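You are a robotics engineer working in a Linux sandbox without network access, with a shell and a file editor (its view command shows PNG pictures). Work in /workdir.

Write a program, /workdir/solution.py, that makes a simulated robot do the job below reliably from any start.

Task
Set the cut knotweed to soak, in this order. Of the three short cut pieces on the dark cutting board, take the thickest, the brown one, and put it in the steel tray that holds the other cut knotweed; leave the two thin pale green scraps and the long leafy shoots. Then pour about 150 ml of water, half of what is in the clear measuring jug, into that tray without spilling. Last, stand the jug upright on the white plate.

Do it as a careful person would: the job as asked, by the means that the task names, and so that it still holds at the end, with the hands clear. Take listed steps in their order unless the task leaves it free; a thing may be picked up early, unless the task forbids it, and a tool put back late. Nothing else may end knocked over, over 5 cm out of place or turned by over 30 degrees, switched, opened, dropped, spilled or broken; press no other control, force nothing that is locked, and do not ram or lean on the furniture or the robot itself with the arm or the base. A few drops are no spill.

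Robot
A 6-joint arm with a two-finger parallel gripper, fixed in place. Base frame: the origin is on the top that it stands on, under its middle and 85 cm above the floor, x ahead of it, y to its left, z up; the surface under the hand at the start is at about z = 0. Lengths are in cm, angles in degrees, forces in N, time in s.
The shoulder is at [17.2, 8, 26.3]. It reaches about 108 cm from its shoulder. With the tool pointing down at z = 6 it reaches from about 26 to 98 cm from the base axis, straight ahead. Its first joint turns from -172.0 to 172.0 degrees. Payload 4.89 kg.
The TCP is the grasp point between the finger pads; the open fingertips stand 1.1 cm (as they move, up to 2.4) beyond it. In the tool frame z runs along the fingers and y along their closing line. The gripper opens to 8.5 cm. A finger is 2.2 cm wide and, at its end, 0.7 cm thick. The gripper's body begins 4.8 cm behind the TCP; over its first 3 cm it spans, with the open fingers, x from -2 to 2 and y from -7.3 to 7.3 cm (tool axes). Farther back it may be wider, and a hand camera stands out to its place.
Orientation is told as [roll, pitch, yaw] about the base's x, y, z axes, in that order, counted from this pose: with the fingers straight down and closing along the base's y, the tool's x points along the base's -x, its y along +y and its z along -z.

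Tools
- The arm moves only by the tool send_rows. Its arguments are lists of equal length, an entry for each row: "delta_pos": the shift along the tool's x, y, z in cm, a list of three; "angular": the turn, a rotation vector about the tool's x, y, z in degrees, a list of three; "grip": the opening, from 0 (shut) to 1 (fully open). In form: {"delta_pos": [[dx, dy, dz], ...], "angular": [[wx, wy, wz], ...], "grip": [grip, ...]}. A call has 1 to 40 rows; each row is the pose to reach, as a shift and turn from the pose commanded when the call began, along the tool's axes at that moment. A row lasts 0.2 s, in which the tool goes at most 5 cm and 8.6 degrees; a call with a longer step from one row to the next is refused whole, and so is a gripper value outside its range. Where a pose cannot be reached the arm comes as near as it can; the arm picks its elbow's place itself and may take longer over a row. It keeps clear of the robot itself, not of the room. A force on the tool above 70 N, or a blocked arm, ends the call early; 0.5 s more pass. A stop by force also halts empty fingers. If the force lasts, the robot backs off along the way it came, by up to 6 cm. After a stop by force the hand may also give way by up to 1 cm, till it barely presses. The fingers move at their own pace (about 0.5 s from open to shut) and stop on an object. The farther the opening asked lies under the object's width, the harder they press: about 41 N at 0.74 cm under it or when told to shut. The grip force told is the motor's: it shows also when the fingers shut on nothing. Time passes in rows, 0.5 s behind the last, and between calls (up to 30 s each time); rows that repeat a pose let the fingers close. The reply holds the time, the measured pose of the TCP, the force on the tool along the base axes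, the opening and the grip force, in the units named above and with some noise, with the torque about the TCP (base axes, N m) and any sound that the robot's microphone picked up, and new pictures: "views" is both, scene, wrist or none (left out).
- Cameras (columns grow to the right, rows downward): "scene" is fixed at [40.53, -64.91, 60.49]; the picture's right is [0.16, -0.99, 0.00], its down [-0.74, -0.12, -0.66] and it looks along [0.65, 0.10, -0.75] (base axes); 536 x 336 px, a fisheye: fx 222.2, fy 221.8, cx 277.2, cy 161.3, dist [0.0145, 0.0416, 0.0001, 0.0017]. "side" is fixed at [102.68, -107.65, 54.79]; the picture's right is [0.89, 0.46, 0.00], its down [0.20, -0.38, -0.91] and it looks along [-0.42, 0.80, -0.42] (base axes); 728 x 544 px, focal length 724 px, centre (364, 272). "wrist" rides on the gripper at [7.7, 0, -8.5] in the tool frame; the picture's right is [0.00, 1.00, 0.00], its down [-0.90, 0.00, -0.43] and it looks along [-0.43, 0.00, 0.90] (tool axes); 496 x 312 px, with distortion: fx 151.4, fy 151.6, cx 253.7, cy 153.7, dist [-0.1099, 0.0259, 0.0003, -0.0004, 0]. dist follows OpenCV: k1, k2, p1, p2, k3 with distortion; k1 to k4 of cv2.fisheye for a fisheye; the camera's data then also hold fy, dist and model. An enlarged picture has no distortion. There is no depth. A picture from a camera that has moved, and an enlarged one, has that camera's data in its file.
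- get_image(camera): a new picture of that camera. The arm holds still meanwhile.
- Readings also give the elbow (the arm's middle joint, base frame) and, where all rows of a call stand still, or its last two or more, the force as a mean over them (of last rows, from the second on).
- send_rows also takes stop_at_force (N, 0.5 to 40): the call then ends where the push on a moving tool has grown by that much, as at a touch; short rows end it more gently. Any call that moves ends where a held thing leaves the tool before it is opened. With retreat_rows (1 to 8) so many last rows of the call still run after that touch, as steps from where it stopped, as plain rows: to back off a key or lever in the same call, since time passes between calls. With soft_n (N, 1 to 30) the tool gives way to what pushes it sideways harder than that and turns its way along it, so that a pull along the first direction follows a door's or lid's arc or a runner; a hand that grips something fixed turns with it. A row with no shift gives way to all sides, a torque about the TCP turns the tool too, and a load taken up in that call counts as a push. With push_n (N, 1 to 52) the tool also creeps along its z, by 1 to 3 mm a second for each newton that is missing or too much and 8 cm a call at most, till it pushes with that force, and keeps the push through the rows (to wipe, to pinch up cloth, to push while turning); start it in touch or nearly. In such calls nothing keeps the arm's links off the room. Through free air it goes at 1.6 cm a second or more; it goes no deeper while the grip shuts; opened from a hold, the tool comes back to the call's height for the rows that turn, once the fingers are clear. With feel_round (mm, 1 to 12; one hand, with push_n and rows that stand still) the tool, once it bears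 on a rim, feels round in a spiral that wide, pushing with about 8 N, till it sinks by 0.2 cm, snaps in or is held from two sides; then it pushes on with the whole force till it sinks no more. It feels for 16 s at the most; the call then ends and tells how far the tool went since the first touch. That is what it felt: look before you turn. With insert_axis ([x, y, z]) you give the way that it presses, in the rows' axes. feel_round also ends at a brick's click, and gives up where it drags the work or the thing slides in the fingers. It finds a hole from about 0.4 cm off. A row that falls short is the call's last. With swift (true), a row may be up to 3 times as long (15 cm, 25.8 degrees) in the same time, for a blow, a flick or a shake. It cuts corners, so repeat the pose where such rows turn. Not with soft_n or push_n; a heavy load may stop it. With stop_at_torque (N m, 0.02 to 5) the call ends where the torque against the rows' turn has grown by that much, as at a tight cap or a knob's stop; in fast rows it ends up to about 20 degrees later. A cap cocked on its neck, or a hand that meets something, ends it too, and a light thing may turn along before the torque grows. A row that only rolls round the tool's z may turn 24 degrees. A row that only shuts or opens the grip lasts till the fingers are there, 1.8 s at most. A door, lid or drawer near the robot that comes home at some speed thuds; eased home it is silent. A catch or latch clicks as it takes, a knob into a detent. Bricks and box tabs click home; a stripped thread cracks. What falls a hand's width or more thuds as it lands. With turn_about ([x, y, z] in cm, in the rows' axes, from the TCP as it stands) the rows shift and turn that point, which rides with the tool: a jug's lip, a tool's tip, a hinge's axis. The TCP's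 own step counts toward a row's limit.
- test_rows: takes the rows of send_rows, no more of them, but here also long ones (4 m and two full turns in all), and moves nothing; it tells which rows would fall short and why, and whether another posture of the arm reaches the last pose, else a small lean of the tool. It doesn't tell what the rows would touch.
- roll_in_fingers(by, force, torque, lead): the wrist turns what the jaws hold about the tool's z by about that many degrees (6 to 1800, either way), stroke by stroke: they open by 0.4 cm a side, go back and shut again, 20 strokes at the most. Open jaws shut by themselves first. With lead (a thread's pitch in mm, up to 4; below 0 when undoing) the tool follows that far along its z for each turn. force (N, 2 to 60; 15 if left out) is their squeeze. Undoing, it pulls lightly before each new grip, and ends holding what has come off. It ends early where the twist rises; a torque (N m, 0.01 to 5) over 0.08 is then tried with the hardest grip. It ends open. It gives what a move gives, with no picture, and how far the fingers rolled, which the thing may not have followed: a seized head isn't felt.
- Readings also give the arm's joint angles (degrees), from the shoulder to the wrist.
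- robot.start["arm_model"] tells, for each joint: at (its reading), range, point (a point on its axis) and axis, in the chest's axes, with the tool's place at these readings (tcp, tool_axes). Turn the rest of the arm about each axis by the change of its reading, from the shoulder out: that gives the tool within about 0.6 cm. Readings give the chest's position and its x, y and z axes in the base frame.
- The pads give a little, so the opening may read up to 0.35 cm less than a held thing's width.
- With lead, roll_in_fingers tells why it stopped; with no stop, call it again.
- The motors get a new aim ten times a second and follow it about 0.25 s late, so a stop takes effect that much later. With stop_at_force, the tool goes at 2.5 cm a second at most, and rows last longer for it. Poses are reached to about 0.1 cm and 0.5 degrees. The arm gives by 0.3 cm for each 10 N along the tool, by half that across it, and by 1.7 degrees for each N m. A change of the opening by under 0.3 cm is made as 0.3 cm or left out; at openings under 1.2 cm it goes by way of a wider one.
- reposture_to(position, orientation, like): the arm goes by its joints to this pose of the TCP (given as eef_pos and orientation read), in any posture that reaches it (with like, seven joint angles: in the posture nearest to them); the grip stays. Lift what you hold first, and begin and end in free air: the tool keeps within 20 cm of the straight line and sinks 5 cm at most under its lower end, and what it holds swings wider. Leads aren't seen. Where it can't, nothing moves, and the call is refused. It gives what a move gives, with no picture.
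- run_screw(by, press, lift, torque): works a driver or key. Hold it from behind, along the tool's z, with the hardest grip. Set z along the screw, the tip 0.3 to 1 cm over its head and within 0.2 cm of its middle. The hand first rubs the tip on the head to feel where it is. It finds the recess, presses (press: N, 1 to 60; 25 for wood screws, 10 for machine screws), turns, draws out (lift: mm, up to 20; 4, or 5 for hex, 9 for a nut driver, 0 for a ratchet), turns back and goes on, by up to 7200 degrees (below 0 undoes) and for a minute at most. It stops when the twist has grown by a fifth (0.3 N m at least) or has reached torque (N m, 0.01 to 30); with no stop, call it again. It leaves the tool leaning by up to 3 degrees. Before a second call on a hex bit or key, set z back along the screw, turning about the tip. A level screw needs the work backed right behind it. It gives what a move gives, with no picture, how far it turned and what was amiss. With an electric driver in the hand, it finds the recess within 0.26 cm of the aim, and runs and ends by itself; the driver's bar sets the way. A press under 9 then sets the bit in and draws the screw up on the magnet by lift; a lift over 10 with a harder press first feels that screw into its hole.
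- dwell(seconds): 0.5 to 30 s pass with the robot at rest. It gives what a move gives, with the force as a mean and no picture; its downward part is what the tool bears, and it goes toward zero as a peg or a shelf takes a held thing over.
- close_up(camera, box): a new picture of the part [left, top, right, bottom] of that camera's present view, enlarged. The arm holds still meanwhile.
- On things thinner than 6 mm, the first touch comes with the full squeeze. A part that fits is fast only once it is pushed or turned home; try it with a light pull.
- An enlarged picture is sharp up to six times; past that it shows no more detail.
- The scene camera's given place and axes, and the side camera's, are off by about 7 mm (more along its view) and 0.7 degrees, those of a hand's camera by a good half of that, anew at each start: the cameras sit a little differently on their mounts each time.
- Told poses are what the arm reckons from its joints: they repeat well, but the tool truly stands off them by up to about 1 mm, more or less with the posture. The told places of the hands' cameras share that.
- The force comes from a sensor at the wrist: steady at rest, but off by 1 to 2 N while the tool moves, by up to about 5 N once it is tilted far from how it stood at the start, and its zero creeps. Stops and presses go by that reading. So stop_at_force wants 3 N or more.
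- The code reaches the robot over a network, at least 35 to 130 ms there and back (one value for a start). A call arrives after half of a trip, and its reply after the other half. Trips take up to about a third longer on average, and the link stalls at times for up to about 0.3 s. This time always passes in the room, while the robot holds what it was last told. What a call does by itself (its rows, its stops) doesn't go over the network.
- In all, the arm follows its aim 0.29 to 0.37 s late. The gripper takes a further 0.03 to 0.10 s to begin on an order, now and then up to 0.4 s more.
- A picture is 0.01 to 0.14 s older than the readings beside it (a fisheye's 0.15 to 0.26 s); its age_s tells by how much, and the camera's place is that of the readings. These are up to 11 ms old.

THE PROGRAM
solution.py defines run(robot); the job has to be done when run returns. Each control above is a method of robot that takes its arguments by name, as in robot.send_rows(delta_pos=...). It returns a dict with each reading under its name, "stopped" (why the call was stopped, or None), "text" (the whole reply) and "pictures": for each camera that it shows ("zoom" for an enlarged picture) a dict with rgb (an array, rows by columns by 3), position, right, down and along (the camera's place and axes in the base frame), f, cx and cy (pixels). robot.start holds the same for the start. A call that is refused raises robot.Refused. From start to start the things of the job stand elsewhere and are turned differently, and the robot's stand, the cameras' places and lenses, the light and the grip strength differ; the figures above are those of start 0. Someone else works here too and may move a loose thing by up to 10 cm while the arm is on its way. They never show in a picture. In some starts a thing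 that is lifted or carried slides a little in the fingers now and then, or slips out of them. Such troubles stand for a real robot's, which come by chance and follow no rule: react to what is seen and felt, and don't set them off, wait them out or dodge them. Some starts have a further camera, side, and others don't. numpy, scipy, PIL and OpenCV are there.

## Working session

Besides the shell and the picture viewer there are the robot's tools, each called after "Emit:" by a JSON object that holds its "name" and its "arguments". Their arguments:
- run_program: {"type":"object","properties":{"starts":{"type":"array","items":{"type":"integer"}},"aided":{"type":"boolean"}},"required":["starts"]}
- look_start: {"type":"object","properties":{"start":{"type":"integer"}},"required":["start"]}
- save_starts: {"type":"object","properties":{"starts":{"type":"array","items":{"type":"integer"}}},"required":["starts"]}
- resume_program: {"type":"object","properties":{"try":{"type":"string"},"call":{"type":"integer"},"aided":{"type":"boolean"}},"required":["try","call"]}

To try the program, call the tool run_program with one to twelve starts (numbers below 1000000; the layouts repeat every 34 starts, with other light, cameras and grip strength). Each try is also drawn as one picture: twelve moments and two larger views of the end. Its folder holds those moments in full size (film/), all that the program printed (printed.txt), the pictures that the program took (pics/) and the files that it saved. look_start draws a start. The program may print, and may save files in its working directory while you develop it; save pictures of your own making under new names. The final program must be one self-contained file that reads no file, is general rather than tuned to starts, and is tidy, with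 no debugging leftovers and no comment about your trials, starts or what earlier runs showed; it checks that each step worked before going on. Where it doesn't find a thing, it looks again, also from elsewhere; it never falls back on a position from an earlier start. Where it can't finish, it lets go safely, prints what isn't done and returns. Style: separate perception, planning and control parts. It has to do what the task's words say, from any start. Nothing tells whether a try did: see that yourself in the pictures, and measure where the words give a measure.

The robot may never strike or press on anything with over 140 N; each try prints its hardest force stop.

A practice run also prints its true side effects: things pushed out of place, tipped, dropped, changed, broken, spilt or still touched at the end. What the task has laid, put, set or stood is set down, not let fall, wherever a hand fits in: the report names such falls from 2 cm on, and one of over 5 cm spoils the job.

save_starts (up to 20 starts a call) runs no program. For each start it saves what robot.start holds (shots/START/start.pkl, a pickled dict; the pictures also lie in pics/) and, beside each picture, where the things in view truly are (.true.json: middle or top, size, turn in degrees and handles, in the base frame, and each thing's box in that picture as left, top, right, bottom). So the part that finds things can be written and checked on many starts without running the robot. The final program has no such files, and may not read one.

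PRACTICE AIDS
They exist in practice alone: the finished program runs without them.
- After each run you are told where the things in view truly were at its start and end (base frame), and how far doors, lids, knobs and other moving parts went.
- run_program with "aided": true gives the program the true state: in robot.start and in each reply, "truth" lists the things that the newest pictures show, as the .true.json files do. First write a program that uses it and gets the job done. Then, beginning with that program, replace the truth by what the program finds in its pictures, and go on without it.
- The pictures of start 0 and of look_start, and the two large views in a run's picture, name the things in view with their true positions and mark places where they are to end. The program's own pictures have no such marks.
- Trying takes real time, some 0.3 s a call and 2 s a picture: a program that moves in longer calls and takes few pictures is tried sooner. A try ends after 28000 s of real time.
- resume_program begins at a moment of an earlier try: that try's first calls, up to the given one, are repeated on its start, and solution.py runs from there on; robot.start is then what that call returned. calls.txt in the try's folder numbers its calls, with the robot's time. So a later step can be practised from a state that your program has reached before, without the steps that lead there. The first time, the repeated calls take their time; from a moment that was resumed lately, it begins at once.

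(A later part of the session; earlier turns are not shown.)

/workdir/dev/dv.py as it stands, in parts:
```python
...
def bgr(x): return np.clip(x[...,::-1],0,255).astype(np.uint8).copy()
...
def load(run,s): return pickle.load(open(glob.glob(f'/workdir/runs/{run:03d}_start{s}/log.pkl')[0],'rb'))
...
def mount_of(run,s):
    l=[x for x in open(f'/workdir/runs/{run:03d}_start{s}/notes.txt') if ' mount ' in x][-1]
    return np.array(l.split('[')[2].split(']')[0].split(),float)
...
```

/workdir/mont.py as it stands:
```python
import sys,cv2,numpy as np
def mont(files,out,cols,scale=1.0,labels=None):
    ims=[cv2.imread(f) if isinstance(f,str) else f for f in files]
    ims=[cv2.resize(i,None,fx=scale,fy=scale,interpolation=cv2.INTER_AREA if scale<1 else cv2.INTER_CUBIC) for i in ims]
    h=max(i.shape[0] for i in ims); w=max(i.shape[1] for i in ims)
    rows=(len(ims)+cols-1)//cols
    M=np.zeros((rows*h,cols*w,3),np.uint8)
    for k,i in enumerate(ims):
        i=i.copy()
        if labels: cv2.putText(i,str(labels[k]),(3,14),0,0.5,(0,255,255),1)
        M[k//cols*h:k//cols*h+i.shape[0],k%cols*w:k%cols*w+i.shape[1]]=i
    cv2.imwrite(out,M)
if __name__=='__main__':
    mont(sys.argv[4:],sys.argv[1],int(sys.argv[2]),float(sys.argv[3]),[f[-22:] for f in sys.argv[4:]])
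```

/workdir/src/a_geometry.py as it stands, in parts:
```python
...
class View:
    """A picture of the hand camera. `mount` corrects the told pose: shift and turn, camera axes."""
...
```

```bash
cd /workdir; for s in 49 47; do grep -v "^  \|Traceback" runs/012_start$s/notes.txt | tail -n +8 | cut -c1-150; echo; done; for s in 46 48 50 51 52 53; do echo == $s; grep  "gripped\|tipped\|jug down\|\] jug \[\|shift\|STOP" runs/012_start$s/notes.txt | cut -c1-130| uniq -f2; done; tail -n 5 runs/012_start48/calls.txt | cut -c1-300;  tail -n 3 runs/012_start50/calls.txt | cut -c1-300
```

```text
[21 39] place [-3.5   3.5  -0.14] 1748
[25 46] tray stayed 0.14 0.38
[27 51] piece down True [ 0.02 -0.    0.06] 1.31 [0.2 0.3 1. ]
[32 58] piece [82.6  -1.96 35.5 ] 0.71 0.00
[36 64] plate [ 32.   -35.29   0.  ] 0.82
[36 64] water [[ 58.5  -55.84]] [0.07]
[42 72] jug [ 57.73 -55.5  -10.38   4.31   0.  ] 0.41 0.29 300.08
[45 78] jug stayed [-0.05 -0.2   0.  ] 0.37
[48 86] jug gripped 4.88 41.80 [0.2 0.8 2.7] [0.09 0.05 0.07]
[49 86]    check [0.34 0.   0.03] tilt 0 vs 0.00 yaw -0.62 open 4.88
[51 88]    check [ 0.3   0.   -0.06] tilt 1 vs 0.54 yaw -0.63 open 4.88
[55 100]    check [ 0.28  0.04 -0.01] tilt 0 vs 0.28 yaw 0.27 open 4.88
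[57 106]    check [ 0.3  -0.08 -0.48] tilt 1 vs 0.22 yaw -2.62 open 4.88
[57 106] tray stayed 0.10 0.33
[57 106] pour 300.08 150.06 56.54 68.48
[60 120]    tipped [ 0.36 -0.1  -0.72] tilt 70 vs 68.40 yaw -14.51 open 4.80
[62 125]    tipped [ 0.34 -0.1  -0.72] tilt 70 vs 68.50 yaw -14.50 open 4.80
[64 130]    check [ 0.26 -0.2  -1.02] tilt 1 vs 0.00 yaw -8.52 open 4.72
[65 136] STOP stopped in row 25: the held thing left the tool; the commanded pose is now the measured one
<run_path>.Trouble: the arm was stopped: stopped in row 25: the held thing left the tool; the commanded pose is now the measured one


[21 39] place [-5.    3.5  -0.14] 1830
[25 46] tray stayed 0.10 0.36
[27 51] piece down True [ 0.06 -0.03  0.  ] 1.36 [-0.2  0.3  0.7]
[32 57] piece [75.03  5.93 36.25] 0.73 0.00
[36 63] plate [ 51.63 -54.52   0.  ] 1.11
[36 63] water [[ 67.03 -74.02]] [0.08]
[42 72] jug [ 65.99 -73.02 -12.     4.34   0.  ] 0.45 0.31 302.51
[42 72] shift 1.50 [-2.  4.  0.] 90 lean 3.50
[44 78] jug stayed [ 0.1  -0.05  0.  ] 0.40
[47 85] jug gripped 0.40 24.90 [-0.4  0.3  0.8] [ 0.04  0.04 -0.01]
[49 87]    rim lifted [ 0.09  0.31 -0.1 ] tilt 1 vs 0.32 yaw 2.00 open 0.40
[52 96]    rim turned [ 0.09  0.25 -0.17] tilt 1 vs 0.14 yaw 2.20 open 0.40
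[53 100] jug down True [ 0.01 -0.05  0.14] 0.40 [-0.2  0.3 -3. ]
[61 113] jug [ 63.79 -69.12  79.62   4.39   0.  ] 0.44 0.32 306.56
[64 120] jug stayed [0.1  0.05 0.  ] 0.32
[67 127] jug gripped 4.92 26.80 [-1.2  1.   0.9] [ 0.04  0.03 -0.02]
[68 127]    check [0.18 0.07 0.03] tilt 0 vs 0.00 yaw 0.38 open 4.92
[70 130]    check [0.2  0.02 0.01] tilt 1 vs 0.32 yaw 0.37 open 4.88
[77 160]    check [0.22 0.06 0.06] tilt 1 vs 0.14 yaw 0.37 open 4.92
[79 167]    check [0.24 0.04 0.02] tilt 1 vs 0.10 yaw 0.38 open 4.92
[79 167] tray stayed 0.10 0.36
[79 167] pour 306.56 154.92 56.24 68.19
[82 180]    tipped [ 0.22  0.07 -0.02] tilt 68 vs 68.40 yaw 0.39 open 4.92
[84 185]    tipped [ 0.23  0.07 -0.03] tilt 68 vs 68.30 yaw 0.39 open 4.92
[86 190]    check [0.23 0.01 0.05] tilt 0 vs 0.60 yaw 0.67 open 4.92
[89 201]    check [ 0.21 -0.01  0.03] tilt 1 vs 0.30 yaw 0.77 open 4.92
[89 201] plate [ 51.53 -54.57   0.  ] 0.71
[91 203]    check [0.19 0.05 0.02] tilt 1 vs 0.30 yaw 0.77 open 4.92
[91 203] plate [ 51.53 -54.57   0.  ] 0.72
[93 208] jug down True [ 0.04  0.01 -0.05] 4.92 [-0.5  0.5 -1.3]
[102 222] jug [ 51.63 -54.76 -52.38   2.6    0.65] 0.38 0.31 164.82

== 46
[21 38] gripped 1.32 38.80
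[42 69] jug [ 70.93 -60.52  99.62   4.3    0.  ] 0.45 0.31 299.27
[48 83] jug gripped 4.87 37.90 [0.5 1.  2.8] [0.01 0.02 0.1 ]
[61 131]    tipped [ 0.31 -0.01 -0.06] tilt 69 vs 68.80 yaw -3.03 open 4.87
[63 136]    tipped [ 0.29 -0.01 -0.07] tilt 69 vs 68.80 yaw -3.03 open 4.87
[72 158] jug down True [-0.02 -0.03  0.03] 4.87 [ 0.   1.  -2.1]
[81 172] jug [ 44.86 -43.86 -52.5    2.44   0.65] 0.35 0.28 152.49
== 48
[21 38] gripped 1.36 18.60
[42 71] jug [ 77.25 -72.08 174.75   4.33   0.  ] 0.36 0.27 301.70
[42 71] shift 1.50 [-6.  6.  0.] -15 lean 25.23
    guess = self.shift_jug(jug)
  File "solution.py", line 1338, in shift_jug
== 50
[21 38] gripped 1.36 21.80
[42 72] jug [ 74.41 -58.52 -33.62   4.3    0.  ] 0.37 0.26 299.27
[42 72] shift 1.50 [-2.  0.  0.] 105 lean 3.50
[47 82] jug gripped 0.52 24.60 [-0.3  0.3  0.4] [ 0.04 -0.    0.  ]
[53 97] jug down True [-0.05 -0.02  0.1 ] 0.52 [ 0.4 -0.6 -2.7]
[61 110] jug [ 72.24 -58.32  72.75   4.34   0.  ] 0.41 0.32 302.51
[67 125] jug gripped 4.88 25.90 [ 0.  -2.1  0.6] [-0.03  0.05  0.04]
[81 176]    tipped [ 0.28  0.02 -1.37] tilt 71 vs 68.90 yaw -14.24 open 4.80
[83 181]    tipped [ 0.28  0.01 -1.36] tilt 71 vs 68.90 yaw -14.24 open 4.80
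[92 201] jug down True [0.02 0.02 2.01] 4.72 [ 0.4 -0.3 -0.2]
== 51
[21 38] gripped 1.36 18.40
[42 70] jug [  66.71  -55.57 -132.38    4.36    0.  ] 0.41 0.29 304.13
[48 81] jug gripped 4.88 32.70 [0.3 0.6 2.4] [-0.07 -0.08  0.03]
[60 118]    tipped [ 0.26 -0.19 -2.19] tilt 70 vs 68.60 yaw -21.94 open 4.72
[71 143] jug down True [-0.05 -0.    2.35] 4.60 [-0.6 -0.2 -1.6]
== 52
[21 39] gripped 1.32 17.00
[42 73] jug [ 71.89 -70.22  28.75   4.41   0.  ] 0.43 0.29 308.18
[42 73] shift 1.50 [-2.  4.  0.] 75 lean 3.50
[47 85] jug gripped 0.36 20.40 [-0.9  0.8  0.2] [-0.01  0.03  0.  ]
[53 101] jug down True [ 0.03 -0.06  0.18] 0.36 [-0.2 -0.2 -4. ]
[61 117] jug [ 69.82 -66.19 106.38   4.43   0.  ] 0.41 0.31 309.81
[67 132] jug gripped 4.92 23.70 [-0.5 -0.6  2.6] [-0.04 -0.03  0.11]
[81 182]    tipped [ 0.09  0.05 -0.06] tilt 68 vs 68.30 yaw 3.16 open 4.88
[83 187]    tipped [ 0.17  0.06 -0.03] tilt 68 vs 68.30 yaw 3.16 open 4.88
[92 210] jug down True [-0.01 -0.02 -0.03] 4.88 [-0.3 -0.2 -1.5]
[101 224] jug [ 54.78 -56.   -51.62   2.6    0.65] 0.36 0.31 164.82
== 53
[21 39] gripped 1.36 22.30
[42 74] jug [ 61.24 -56.99   6.38   4.4    0.  ] 0.43 0.31 307.37
[48 89] jug gripped 4.88 26.10 [-0.7  0.3  1.1] [ 0.   -0.03  0.04]
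[60 127]    tipped [ 0.2  -0.11 -0.03] tilt 68 vs 68.30 yaw 1.30 open 4.88
[62 132]    tipped [ 0.17 -0.05  0.05] tilt 68 vs 68.30 yaw 1.20 open 4.88
[71 155] jug down True [-0.04 -0.07 -0.03] 4.88 [ 0.4  0.2 -2.4]
39 68.8 s send_rows
40 68.9 s close_up
41 71.3 s send_rows
42 71.3 s close_up
43 73.3 s send_rows
93 203.5 s send_rows
94 205.4 s send_rows
95 207.4 s send_rows
```

View /workdir/runs/012_start49/film.png

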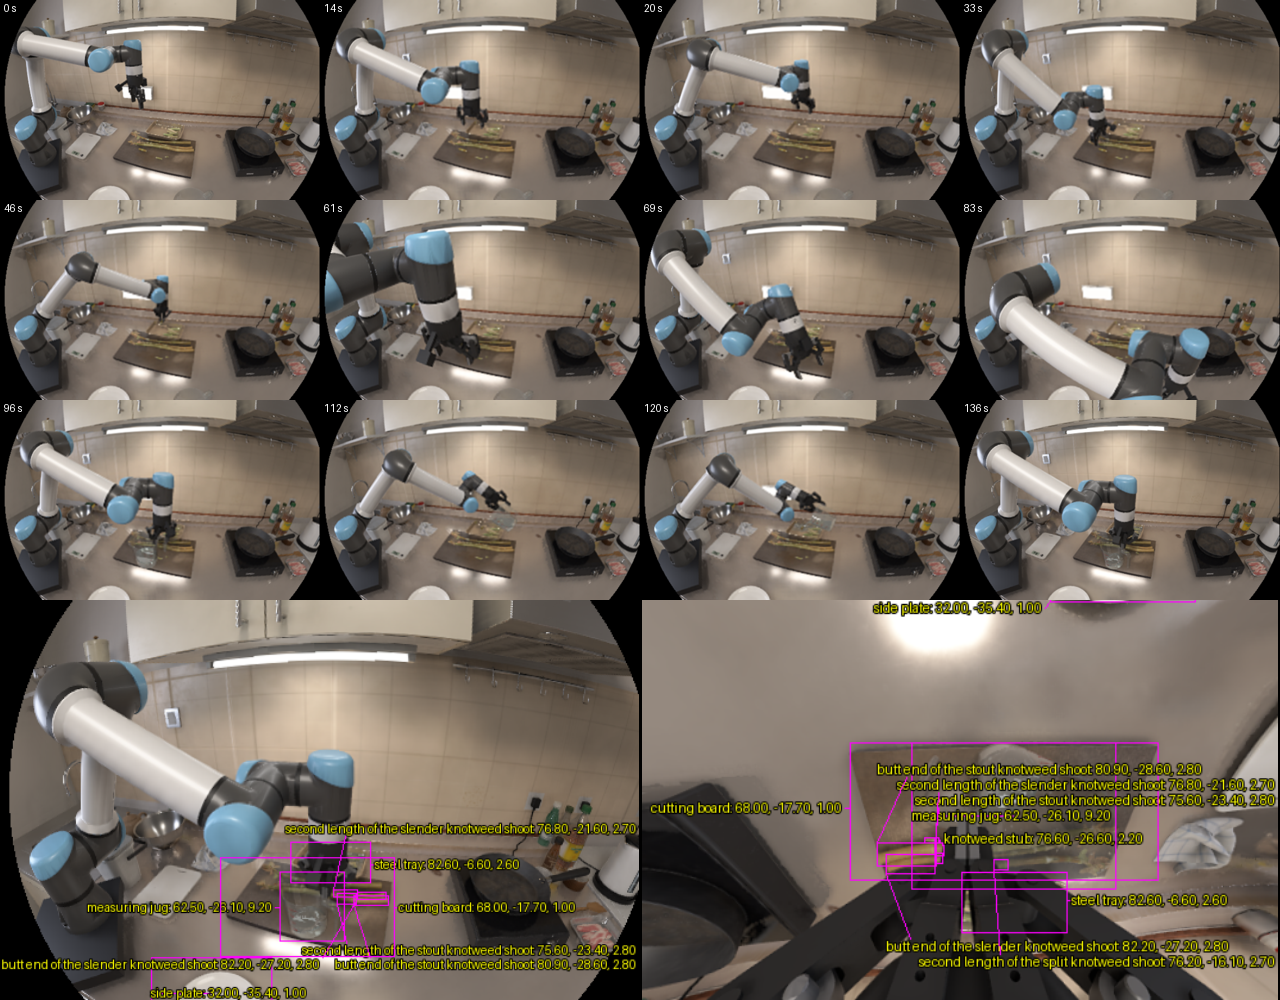

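```bash
cd /workdir; for s in 50 51; do echo == $s; grep  "check\|tipped\|rim \|jug gr" runs/012_start$s/notes.txt | cut -c1-130; done
cat > /tmp/a.py <<'E'
exec(open('/workdir/dev/dv.py').read())
ims=[]
for s in (49,51):
    L=load(12,s); M=mount_of(12,s)
    H=[e for e in L if 'hold' in e and e['hold'][1]=='check']
    for e in [H[1],H[3],H[4]]:
        v=View(e['pic'],M,e['last']['opening']); ims.append(cv2.resize(bgr(v.rgb)[70:312,170:496],None,fx=1.6,fy=1.6,interpolation=cv2.INTER_CUBIC))
mont(ims,'/workdir/v/a.png',3,1)
E
python3 /tmp/a.py
```

```text
== 50
[47 82] jug gripped 0.52 24.60 [-0.3  0.3  0.4] [ 0.04 -0.    0.  ]
[49 84]    rim lifted [ 0.18  0.23 -0.15] tilt 1 vs 0.51 yaw 1.53 open 0.52
[52 94]    rim turned [ 0.17  0.17 -0.1 ] tilt 1 vs 0.30 yaw 1.53 open 0.52
[67 125] jug gripped 4.88 25.90 [ 0.  -2.1  0.6] [-0.03  0.05  0.04]
[68 125]    check [0.21 0.11 0.03] tilt 1 vs 0.00 yaw -0.75 open 4.88
[70 128]    check [0.16 0.1  0.01] tilt 1 vs 0.51 yaw -0.75 open 4.88
[76 156]    check [ 0.33 -0.07 -1.35] tilt 2 vs 0.10 yaw -4.55 open 4.80
[78 163]    check [ 0.33 -0.03 -1.31] tilt 2 vs 0.10 yaw -4.55 open 4.80
[81 176]    tipped [ 0.28  0.02 -1.37] tilt 71 vs 68.90 yaw -14.24 open 4.80
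[83 181]    tipped [ 0.28  0.01 -1.36] tilt 71 vs 68.90 yaw -14.24 open 4.80
[85 186]    check [ 0.28 -0.13 -1.61] tilt 2 vs 0.32 yaw -6.45 open 4.76
[88 197]    check [ 0.27 -0.16 -1.87] tilt 1 vs 0.41 yaw -8.55 open 4.72
[90 199]    check [ 0.19 -0.15 -1.82] tilt 1 vs 0.41 yaw -8.55 open 4.72
== 51
[48 81] jug gripped 4.88 32.70 [0.3 0.6 2.4] [-0.07 -0.08  0.03]
[49 81]    check [ 0.23 -0.06  0.03] tilt 1 vs 0.00 yaw -0.63 open 4.88
[51 83]    check [ 0.23 -0.09  0.01] tilt 1 vs 0.22 yaw -0.63 open 4.88
[55 98]    check [ 0.38 -0.16 -1.83] tilt 2 vs 0.22 yaw -5.53 open 4.80
[57 104]    check [ 0.24 -0.14 -2.2 ] tilt 2 vs 0.10 yaw -7.53 open 4.72
[60 118]    tipped [ 0.26 -0.19 -2.19] tilt 70 vs 68.60 yaw -21.94 open 4.72
[62 123]    tipped [ 0.26 -0.19 -2.19] tilt 70 vs 68.60 yaw -21.94 open 4.72
[64 128]    check [ 0.27 -0.23 -2.22] tilt 2 vs 0.36 yaw -7.43 open 4.72
[67 138]    check [ 0.15 -0.22 -2.36] tilt 0 vs 0.40 yaw -10.52 open 4.60
[69 140]    check [ 0.14 -0.29 -2.46] tilt 0 vs 0.10 yaw -10.52 open 4.60
```

View /workdir/v/a.png

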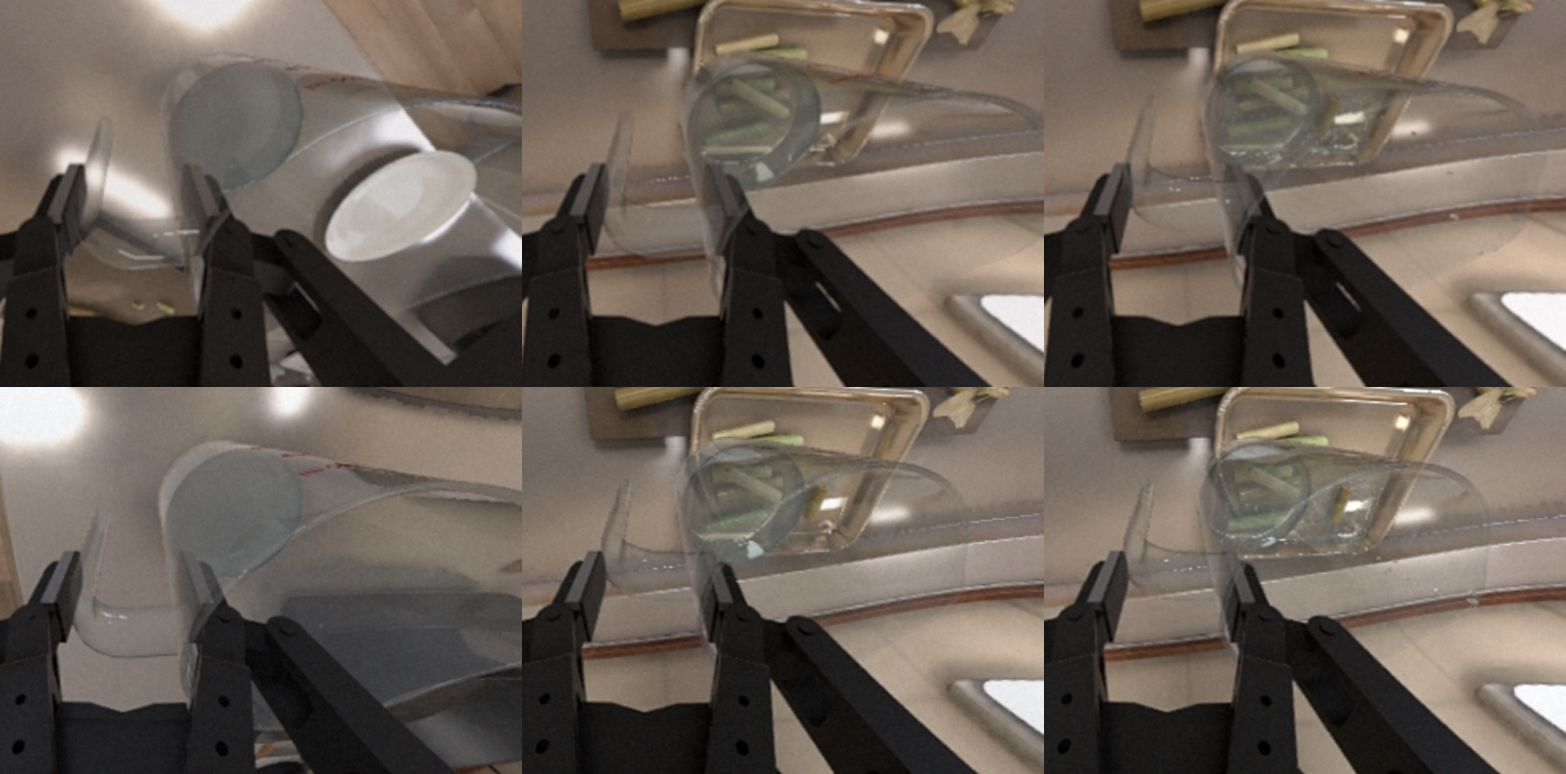

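```bash
cd /workdir && wc -l src/*.py dev/hook.py dev/dv.py && cat src/a_geometry.py src/b1_calib.py
```

```text
  152 src/a_geometry.py
   89 src/b1_calib.py
  111 src/b2_edges.py
  175 src/b3_jug.py
  220 src/b4_things.py
   82 src/c_kin.py
  142 src/c_plan.py
  108 src/d_control.py
  343 src/e_job.py
   37 dev/hook.py
   37 dev/dv.py
 1496 total
"""Set cut knotweed to soak: piece into the tray, half the water after it, jug onto the plate.

Parts: geometry, perception (hand camera only), planning, control, and the job itself.
Lengths are in cm, angles in degrees, volumes in ml.
"""
import cv2
import numpy as np
from scipy import ndimage
from scipy.optimize import least_squares
from scipy.spatial import cKDTree
from scipy.spatial.transform import Rotation

# ======================================================================================
# Geometry
# ======================================================================================

UP = np.array([0.0, 0.0, 1.0])
TOOL_DOWN = np.diag([-1.0, 1.0, -1.0])
CAMERA_IN_TOOL = np.array([7.7, 0.0, -8.5])


def heading(angle):
    """The level unit vector at this angle from the base's x."""
    a = np.radians(angle)
    return np.array([np.cos(a), np.sin(a), 0.0])


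def bearing(vector):
    return float(np.degrees(np.arctan2(vector[1], vector[0])))


def wrap(angle):
    return (angle + 180.0) % 360.0 - 180.0


def turn(axis, angle):
    axis = np.asarray(axis, float)
    return from_rotvec(angle * axis / np.linalg.norm(axis))


def from_rotvec(degrees):
    return Rotation.from_rotvec(np.radians(degrees)).as_matrix()


def to_rotvec(matrix):
    return np.degrees(Rotation.from_matrix(matrix).as_rotvec())


def tool_down(yaw):
    """Fingers straight down; the camera stands out against heading(yaw)."""
    return turn(UP, yaw) @ TOOL_DOWN


def at_height(point, z):
    return np.array([point[0], point[1], z], float)


def gap(a, b):
    """Level distance between two points."""
    return float(np.hypot(a[0] - b[0], a[1] - b[1]))


def circle(radius, z, count=120):
    a = np.linspace(0, 2 * np.pi, count, endpoint=False)
    return np.stack([radius * np.cos(a), radius * np.sin(a), np.full(count, float(z))], 1)


class View:
    """A picture of the hand camera. `mount` corrects the told pose: shift and turn, camera axes."""

    def __init__(self, picture, mount=None, opening=8.5):
        # The upper edge of the gripper in the picture: |x| / depth against y / depth.
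        inner, tips = 0.27 * opening / 8.5, 0.012 * opening - 0.005
        self.gripper_outline = ([0.0, inner, inner + 0.01, inner + 0.29, inner + 0.63, 2.0],
                                [0.58, 0.58, tips, tips, 0.36, 1.2])
        self.rgb = np.asarray(picture["rgb"], np.float32)
        self.height, self.width = self.rgb.shape[:2]
        self.focal = np.array([picture["f"], picture.get("fy", picture["f"])], float)
        self.centre = np.array([picture["cx"], picture["cy"]], float) - 0.5
        self.dist = np.asarray(picture.get("dist", np.zeros(5)), float)
        told = np.array([picture["right"], picture["down"], picture["along"]], float).T
        self.told_axes = Rotation.from_matrix(told).as_matrix()
        self.told_position = np.asarray(picture["position"], float)
        self.set_mount(np.zeros(6) if mount is None else mount)

    def set_mount(self, mount):
        self.position = self.told_position + self.told_axes @ mount[:3]
        self.axes = self.told_axes @ from_rotvec(mount[3:6])

    def project(self, points):
        local = (np.asarray(points, float) - self.position) @ self.axes
        depth = np.maximum(local[..., 2], 1e-3)
        x, y = local[..., 0] / depth, local[..., 1] / depth
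        k1, k2, p1, p2 = self.dist[:4]
        r2 = x * x + y * y
        gain = 1 + k1 * r2 + k2 * r2 * r2
        bent = np.stack([x * gain + 2 * p1 * x * y + p2 * (r2 + 2 * x * x),
                         y * gain + p1 * (r2 + 2 * y * y) + 2 * p2 * x * y], -1)
        return np.clip(bent * self.focal + self.centre, -1e4, 1e4)

    def rays(self, pixels):
        bent = (np.asarray(pixels, float).reshape(-1, 2) - self.centre) / self.focal
        x, y = bent.T.copy()
        k1, k2, p1, p2 = self.dist[:4]
        for _ in range(25 if self.dist.any() else 0):
            r2 = x * x + y * y
            gain = 1 + k1 * r2 + k2 * r2 * r2
            x, y = ((bent[:, 0] - 2 * p1 * x * y - p2 * (r2 + 2 * x * x)) / gain,
                    (bent[:, 1] - p1 * (r2 + 2 * y * y) - 2 * p2 * x * y) / gain)
        rays = np.stack([x, y, np.ones_like(x)], 1) @ self.axes.T
        return rays / np.linalg.norm(rays, axis=1, keepdims=True)

    def on_plane(self, pixels, z):
        rays = self.rays(pixels)
        return self.position + rays * ((z - self.position[2]) / rays[:, 2])[:, None]

    def clear(self, points):
        """Whether these points lie in the picture and aren't behind the gripper."""
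        local = (np.asarray(points, float) - self.position) @ self.axes
        depth = np.maximum(local[..., 2], 1e-3)
        x, y = np.abs(local[..., 0] / depth), local[..., 1] / depth
        pixels = self.project(points)
        inside = ((pixels[..., 0] > 1) & (pixels[..., 0] < self.width - 2)
                  & (pixels[..., 1] > 1) & (pixels[..., 1] < self.height - 2))
        return inside & (local[..., 2] > 0) & (y < np.interp(x, *self.gripper_outline))

    def sample(self, image, points):
        """Values of an image of this view at these points; `points` has two leading axes."""
        pixels = self.project(points).astype(np.float32)
        return cv2.remap(image, pixels[..., 0], pixels[..., 1], cv2.INTER_LINEAR,
                         borderMode=cv2.BORDER_REPLICATE)


class Map:
    """A view redrawn from above on a level plane: columns along x, rows along y."""

    def __init__(self, view, centre, half, z, scale):
        self.scale, self.z = scale, z
        self.origin = np.asarray(centre[:2], float) - half
        steps = np.arange(int(2 * half * scale) + 1)
        self.points = self.point(np.stack(np.meshgrid(steps, steps), -1))
        self.rgb = view.sample(view.rgb, self.points)
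        self.seen = view.clear(self.points)

    def point(self, pixels):
        xy = self.origin + np.asarray(pixels, float) / self.scale
        return np.concatenate([xy, np.full(xy.shape[:-1] + (1,), float(self.z))], -1)

    def pixel(self, points):
        return (np.asarray(points, float)[..., :2] - self.origin) * self.scale


# ======================================================================================
# Perception
# ======================================================================================

def blur(image, sigma):
    return cv2.GaussianBlur(image, (0, 0), sigma)


def grey(rgb):
    return rgb.mean(axis=-1)


def peak_offset(before, peak, after):
    """Where the parabola through three neighbouring samples has its top."""
    curve = np.minimum(before - 2 * peak + after, -1e-9)
    return np.clip(0.5 * (before - after) / curve, -0.5, 0.5)


def match_patches(views, centre, z):
    """Tracks of small patches through the views: a list of {view index: pixel}."""
    maps = [Map(view, centre, 24.0, z, 8.0) for view in views]
    images = [blur(m.rgb - blur(m.rgb, 10.0), 0.9) for m in maps]
    half, reach = 8, 18
    usable = [cv2.erode(m.seen.astype(np.uint8), np.ones((2 * half + 7,) * 2), borderValue=0)
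              for m in maps]
    margin = half + reach
    mask = np.zeros_like(usable[0])
    mask[margin:-margin, margin:-margin] = usable[0][margin:-margin, margin:-margin]
    corners = cv2.goodFeaturesToTrack(grey(images[0]), 250, 0.004, 7, mask=mask, blockSize=7)
    tracks = []
    for x, y in ([] if corners is None else corners.reshape(-1, 2).astype(int)):
        patch = images[0][y - half:y + half + 1, x - half:x + half + 1]
        track = {0: views[0].project(maps[0].point([x, y]))}
        for k in range(1, len(views)):
            area = images[k][y - margin:y + margin + 1, x - margin:x + margin + 1]
            fit = cv2.matchTemplate(area, patch, cv2.TM_CCOEFF_NORMED)
            row, col = np.unravel_index(np.argmax(fit), fit.shape)
            if (fit[row, col] < 0.72 or min(row, col) == 0 or max(row, col) == 2 * reach
                    or not usable[k][y + row - reach, x + col - reach]):
                continue
            found = [x + col - reach + peak_offset(*fit[row, col - 1:col + 2]),
                     y + row - reach + peak_offset(*fit[row - 1:row + 2, col])]
            track[k] = views[k].project(maps[k].point(found))
        if len(track) >= 3:
            tracks.append(track)
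    return tracks


def ray_misses(views, pixels, used):
    """For each track, the point nearest to its rays and each ray's miss, scaled to 30 cm."""
    rays = np.stack([view.rays(pixels[:, k]) for k, view in enumerate(views)], 1)
    origins = np.array([view.position for view in views])
    across = (np.eye(3) - rays[..., :, None] * rays[..., None, :]) * used[..., None, None]
    points = np.linalg.solve(across.sum(1) + 1e-9 * np.eye(3),
                             np.einsum("tkij,kj->ti", across, origins)[..., None])[..., 0]
    offsets = points[:, None] - origins
    offsets *= 30.0 / np.linalg.norm(offsets, axis=-1, keepdims=True)
    return points, np.einsum("tkij,tkj->tki", across, offsets)


def calibrate_mount(views, centre):
    """How the hand camera truly sits, from views of one still scene. None if they don't tell."""
    mount = np.zeros(6)
    for _ in range(2):
        for view in views:
            view.set_mount(mount)
        tracks = match_patches(views, centre, 3.0)
        if len(tracks) < 20:
            return None
        used = np.array([[k in track for k in range(len(views))] for track in tracks])
        pixels = np.array([[track.get(k, track[0]) for k in range(len(views))] for track in tracks])

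        def misses(trial):
            for view in views:
                view.set_mount(trial)
            return ray_misses(views, pixels, used)[1]

        def cost(trial):
            return np.r_[misses(trial).ravel(), 0.03 * trial]

        for limit in (0.8, 0.3, 0.14):
            mount = least_squares(cost, mount, loss="soft_l1", f_scale=limit / 5, bounds=(-2.5, 2.5)).x
            good = np.linalg.norm(misses(mount), axis=-1).max(1) < limit
            if good.sum() < 15:
                return None
            pixels, used = pixels[good], used[good]
    return mount
```

```bash
cd /workdir && cat src/b2_edges.py src/b3_jug.py
```

```text
class Edges:
    """How plainly a view shows a line or step in any given direction, whatever its contrast."""

    def __init__(self, view, fine=0.8, spread=1.3):
        self.view = view
        image = blur(np.sqrt(view.rgb + 8.0), fine)
        light = grey(image)[..., None]
        image = np.concatenate([light, 0.7 * blur(image - light, 1.0)], -1)
        gx = cv2.Sobel(image, cv2.CV_32F, 1, 0)
        gy = cv2.Sobel(image, cv2.CV_32F, 0, 1)
        xx, yy, xy = (blur(p.sum(-1), spread) for p in (gx * gx, gy * gy, gx * gy))
        energy = xx + yy
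        size = 2 * int(round(2 * spread)) + 1
        scale = cv2.dilate(energy, np.ones((size, size))) + 2.5 * np.percentile(energy, 30) + 1e-4
        self.field = np.stack([(xx - yy) / scale, 2 * xy / scale], -1).astype(np.float32)

    def along(self, points, tangents):
        """The evidence, -1 to 1, at points of 3-D curves (two leading axes); 0 where unseen."""
        pixels = self.view.project(points)
        step = self.view.project(points + 0.05 * tangents) - pixels
        dx, dy = step[..., 0], step[..., 1]
        pixels = pixels.astype(np.float32)
        field = cv2.remap(self.field, pixels[..., 0], pixels[..., 1], cv2.INTER_LINEAR)
        evidence = (field[..., 0] * (dy * dy - dx * dx) - field[..., 1] * 2 * dx * dy)
        return evidence / (dx * dx + dy * dy + 1e-12) * self.view.clear(points)


def tangents_of(points, closed=True):
    ahead = (np.roll(points, -1, -2) - np.roll(points, 1, -2)) if closed else np.gradient(points, axis=-2)
    return ahead / np.maximum(np.linalg.norm(ahead, axis=-1, keepdims=True), 1e-9)


def rounded_rectangle(length, width, radius, spacing=0.5):
    a = np.linspace(0, 2 * np.pi, 400, endpoint=False) + 1e-3
    corners = np.stack([np.sign(np.cos(a)) * (length / 2 - radius) + radius * np.cos(a),
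                        np.sign(np.sin(a)) * (width / 2 - radius) + radius * np.sin(a), 0 * a], 1)
    corners = np.vstack([corners, corners[:1]])
    run = np.r_[0, np.cumsum(np.linalg.norm(np.diff(corners, axis=0), axis=1))]
    return np.stack([np.interp(np.arange(0, run[-1], spacing), run, c) for c in corners.T], 1)


def placed(points, poses):
    """Model points at each of the poses (rows that begin x, y, yaw): poses by points by 3."""
    a = np.radians(poses[:, 2:3])
    cos, sin = np.cos(a), np.sin(a)
    x, y, z = points[..., 0], points[..., 1], points[..., 2]
    return np.stack([poses[:, 0:1] + cos * x - sin * y, poses[:, 1:2] + sin * x + cos * y,
                     z + 0 * cos], -1)


def grid(*axes):
    return np.stack(np.meshgrid(*axes, indexing="ij"), -1).reshape(-1, len(axes))


def around(middle, half, step):
    count = int(round(half / step))
    return middle + step * np.arange(-count, count + 1)


def scores_of(score, trials):
    return np.concatenate([score(trials[k:k + 1000]) for k in range(0, len(trials), 1000)])


def climb(score, start, steps, rounds=4):
    """The nearest top of `score` (rows of parameters in, values out), and its value."""
    best, steps = np.asarray(start, float), np.asarray(steps, float)
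    free = np.flatnonzero(steps)
    unit = np.eye(len(best))[free]
    moves = np.vstack([0 * unit[0], unit, -unit]
                      + [s * unit[i] + t * unit[j] for i in range(len(free)) for j in range(i)
                         for s in (1, -1) for t in (1, -1)])
    value = -np.inf
    for level in range(rounds):
        for _ in range(25):
            trials = best + moves * steps / 2 ** level
            values = score(trials)
            top = int(np.argmax(values))
            best, value = trials[top], float(values[top])
            if top == 0:
                break
    return best, value


def find_outline(view, outline, centre, half, yaws, count=4):
    """The likeliest places (x, y, yaw) of a level outline near `centre`, the best first."""
    plane = Map(view, centre, half, outline[:, 2].mean(), 2.5)
    image = blur(np.log(plane.rgb + 8.0), 0.8)
    gx, gy = cv2.Sobel(image, cv2.CV_32F, 1, 0), cv2.Sobel(image, cv2.CV_32F, 0, 1)
    xx, yy, xy = (blur(p.sum(-1), 0.9) for p in (gx * gx, gy * gy, gx * gy))
    seen = cv2.erode(plane.seen.astype(np.uint8), np.ones((5, 5)))
    scale = seen / (xx + yy + 0.06)
    field = [((xx - yy) * scale).astype(np.float32), (2 * xy * scale).astype(np.float32)]
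    reach = int(np.hypot(outline[:, 0], outline[:, 1]).max() * plane.scale) + 2
    best = np.full(seen.shape, -1.0)
    best_yaw = np.zeros(seen.shape)
    for yaw in yaws:
        points = outline @ turn(UP, yaw).T
        dx, dy = tangents_of(points)[:, :2].T
        cols, rows = np.round(points[:, :2] * plane.scale + reach).astype(int).T
        total = 0
        for channel, weights in zip(field, (dy * dy - dx * dx, -2 * dx * dy)):
            kernel = np.zeros((2 * reach + 1,) * 2, np.float32)
            np.add.at(kernel, (rows, cols), weights / len(points))
            total = total + cv2.filter2D(channel, -1, kernel, borderType=cv2.BORDER_CONSTANT)
        best_yaw[total > best] = yaw
        best = np.maximum(best, total)
    rows, cols = np.nonzero(best == ndimage.maximum_filter(best, 9))
    order = np.argsort(-best[rows, cols])[:count]
    return [np.r_[plane.points[rows[k], cols[k], :2], best_yaw[rows[k], cols[k]]] for k in order]


class Jug:
    """The measuring jug's shape. Origin under its axis, x toward the handle, spout toward -x."""

    height, rim_radius, foot_radius = 14.54, 5.85, 4.92
    floor, wall = 0.4, 0.14
    spout_reach, spout_width, spout_dip = 1.25, 14.0, 0.03
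    handle_reach, handle_top, handle_bend, handle_end, handle_draw = 9.63, 13.4, 2.0, 3.3, 0.21
    handle_half_width, handle_half_thickness = 1.12, 0.58

    @classmethod
    def radius(cls, z):
        return cls.foot_radius + (cls.rim_radius + cls.wall / 2 - cls.foot_radius) * z / cls.height

    @classmethod
    def rim(cls):
        a = np.r_[np.arange(-180, -130, 2.5), np.arange(-130, 130, 5), np.arange(130, 180, 2.5)]
        spout = np.exp(-0.5 * ((180 - np.abs(a)) / cls.spout_width) ** 2)
        radius = cls.rim_radius + cls.spout_reach * spout
        return np.stack([radius * np.cos(np.radians(a)), radius * np.sin(np.radians(a)),
                         cls.height - cls.spout_dip * spout], 1)

    @classmethod
    def handle_line(cls):
        reach, top, bend = cls.handle_reach, cls.handle_top, cls.handle_bend
        a = np.radians(np.arange(10, 90, 12))
        x = np.r_[np.linspace(6.2, reach - bend, 4), reach - bend + bend * np.sin(a),
                  np.linspace(reach, reach - cls.handle_draw, 16)]
        z = np.r_[np.full(4, top), top - bend + bend * np.cos(a),
                  np.linspace(top - bend, cls.handle_end, 16)]
        return np.stack([x, 0 * x, z], 1)

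    @classmethod
    def handle_outline(cls, eyes):
        """The handle's two edges as seen from each of these points: points and tangents."""
        line = cls.handle_line()
        tangent = tangents_of(line, closed=False)
        thin = np.stack([-tangent[:, 2], 0 * line[:, 0], tangent[:, 0]], 1) * cls.handle_half_thickness
        wide = np.array([0.0, cls.handle_half_width, 0.0])
        sight = line - eyes[:, None]
        a = (sight * thin).sum(-1) / cls.handle_half_thickness ** 2
        b = sight @ wide / cls.handle_half_width ** 2
        offset = (b[..., None] * thin - a[..., None] * wide) / np.hypot(a, b)[..., None]
        return np.concatenate([line + offset, line - offset], 1), np.vstack([tangent, tangent])

    @classmethod
    def side_outline(cls, eyes):
        """The body's two edges as seen from each of these points: points and tangents."""
        z = np.linspace(0.8, 10.5, 14)
        flare = (cls.radius(1.0) - cls.radius(0.0))
        facing = np.arctan2(eyes[:, 1], eyes[:, 0])[:, None]
        spread = np.arccos(np.clip(cls.radius(eyes[:, 2]) / np.hypot(eyes[:, 0], eyes[:, 1]), -1, 1))
        a = facing + spread[:, None] * np.repeat([1, -1], len(z))
        z = np.tile(z, 2)
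        radius = cls.radius(z) - 0.05
        return (np.stack([radius * np.cos(a), radius * np.sin(a), z + 0 * a], -1),
                np.stack([flare * np.cos(a), flare * np.sin(a), 1 + 0 * a], -1))

    @classmethod
    def near_foot(cls, eyes):
        a = np.arctan2(eyes[:, 1], eyes[:, 0])[:, None] + np.radians(np.linspace(-70, 70, 24))
        return (np.stack([cls.foot_radius * np.cos(a), cls.foot_radius * np.sin(a), 0.2 + 0 * a], -1),
                np.stack([-np.sin(a), np.cos(a), 0 * a], -1))

    @classmethod
    def water_line(cls, eyes, levels, spread):
        """The water's edge, `spread` to either side of its farthest point from each eye."""
        a = np.arctan2(-eyes[:, 1], -eyes[:, 0])[:, None] + np.radians(np.linspace(-spread, spread, 40))
        radius = (cls.radius(levels) - cls.wall)[:, None]
        return (np.stack([radius * np.cos(a), radius * np.sin(a), levels[:, None] + 0 * a], -1),
                np.stack([-np.sin(a), np.cos(a), 0 * a], -1))

    @classmethod
    def volume(cls, level):
        low, high = cls.radius(cls.floor) - cls.wall, cls.radius(level) - cls.wall
        return float(np.pi * (level - cls.floor) * (low * low + low * high + high * high) / 3)

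    def __init__(self, pose):
        """`pose`: x, y, yaw, water level, the foot's height, and the leans about x and y."""
        self.pose = np.asarray(pose, float)
        self.foot, self.yaw = at_height(pose, pose[4]), float(pose[2])
        self.axes = self.rotations(self.pose[None])[0]
        self.water = self.volume(pose[3])

    @staticmethod
    def rotations(poses):
        return Rotation.from_euler("xyz", poses[:, [5, 6, 2]], degrees=True).as_matrix()


def jug_evidence(edges, trials, parts):
    """Mean evidence for the named parts, for rows of jug poses."""
    feet, axes = trials[:, None, [0, 1, 4]], Jug.rotations(trials)
    to_base = axes.transpose(0, 2, 1)
    total = {part: 0.0 for part in parts}
    for edge in edges:
        offsets = edge.view.position - feet
        eyes = (offsets @ axes)[:, 0]
        for part in parts:
            if part in ("water", "far_water"):
                points, tangents = Jug.water_line(offsets[:, 0], trials[:, 3], 176 if part == "water" else 85)
                points = points + (trials[:, 3, None] * (axes[:, :, 2] - UP))[:, None]
            else:
                if part == "rim":
                    points, tangents = Jug.rim(), tangents_of(Jug.rim())
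                else:
                    points, tangents = {"handle": Jug.handle_outline, "sides": Jug.side_outline,
                                        "foot": Jug.near_foot}[part](eyes)
                points, tangents = points @ to_base, tangents @ to_base
            total[part] = total[part] + edge.along(points + feet, tangents).mean(1) / len(edges)
    return total


def jug_score(edges, **weights):
    def score(trials):
        evidence = jug_evidence(edges, trials, weights)
        return sum(weights[part] * evidence[part] for part in weights) / sum(weights.values())
    return score


def whole_jug_score(edges):
    return jug_score(edges, far_water=0.4, sides=0.5, foot=0.3, rim=1.0, handle=1.0)


def fit_jug(edges, guess, search, foot):
    """The jug standing at height `foot` within `search` of `guess`, or None."""
    trials = grid(around(guess[0], search, 0.3), around(guess[1], search, 0.3), [0.0],
                  np.arange(1.0, 6.6, 0.5), [foot], [0.0], [0.0])
    values = scores_of(jug_score(edges, water=1.0), trials)
    round_parts = jug_score(edges, water=1.0, sides=0.5, rim=0.5)
    tops = [climb(round_parts, trials[k], [0.2, 0.2, 0, 0.2, 0, 0, 0], 2) for k in np.argsort(-values)[:6]]
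    x, y, _, level = max(tops, key=lambda top: top[1])[0][:4]
    trials = grid([x], [y], np.arange(-180, 180, 2.0), [level], [foot], [0.0], [0.0])
    values = jug_score(edges, rim=1.5, handle=1.0)(trials)
    peaks = np.flatnonzero(values == ndimage.maximum_filter1d(values, 9, mode="wrap"))
    tops = [climb(whole_jug_score(edges), trials[k], [0.12, 0.12, 1.5, 0.12, 0, 0, 0], 3)
            for k in peaks[np.argsort(-values[peaks])][:3]]
    pose, value = max(tops, key=lambda top: top[1])
    rival = max((other for place, other in tops if abs(wrap(place[2] - pose[2])) > 8), default=0.0)
    note('jug',pose[:5],value,rival,Jug.volume(pose[3]))
    return Jug(pose) if value > 0.3 and value > rival + 0.025 else None


def fit_held_jug(edges, expected, pinch):
    """The jug in the hand, which may have slid and swung about the point `pinch`, or None."""
    arm = expected.axes.T @ (expected.foot - pinch)

    def poses(changes):
        trials = np.tile(expected.pose, (len(changes), 1))
        trials[:, [5, 6, 2]] += changes[:, 3:6]
        trials[:, [0, 1, 4]] = pinch + changes[:, :3] @ expected.axes.T + Jug.rotations(trials) @ arm
        return trials

    body = jug_score(edges, sides=1.0, foot=0.6, rim=1.0, handle=1.0)

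    def score(changes):
        return body(poses(changes)) - 0.1 * changes[:, 0] ** 2 - 0.002 * changes[:, 5] ** 2

    trials = grid([0.0], around(0, 0.4, 0.2), np.arange(-2.4, 0.5, 0.2), around(0, 12, 1.0),
                  around(0, 3, 1.0), [0.0])
    values = scores_of(score, trials)
    tops = [climb(score, trials[k], [0.08, 0.1, 0.1, 0.6, 0.6, 0.8], 3) for k in np.argsort(-values)[:3]]
    change, value = max(tops, key=lambda top: top[1])
    trials = np.repeat(poses(change[None]), 280, 0)
    trials[:, 3] = np.linspace(0.9, 6.5, len(trials))
    held = Jug(trials[np.argmax(jug_score(edges, water=1.0, far_water=1.0)(trials))])
    note('held',change,value,held.water)
    return held if value > 0.2 else None


def jug_stayed(view, jug):
    """Whether the view shows the jug where it was."""
    pose, value = climb(whole_jug_score([Edges(view)]), jug.pose, [0.1, 0.1, 0, 0, 0, 0, 0], 2)
    note('jug stayed',(pose-jug.pose)[:3],value)
    return value > 0.2 and gap(pose, jug.pose) < 0.5
```

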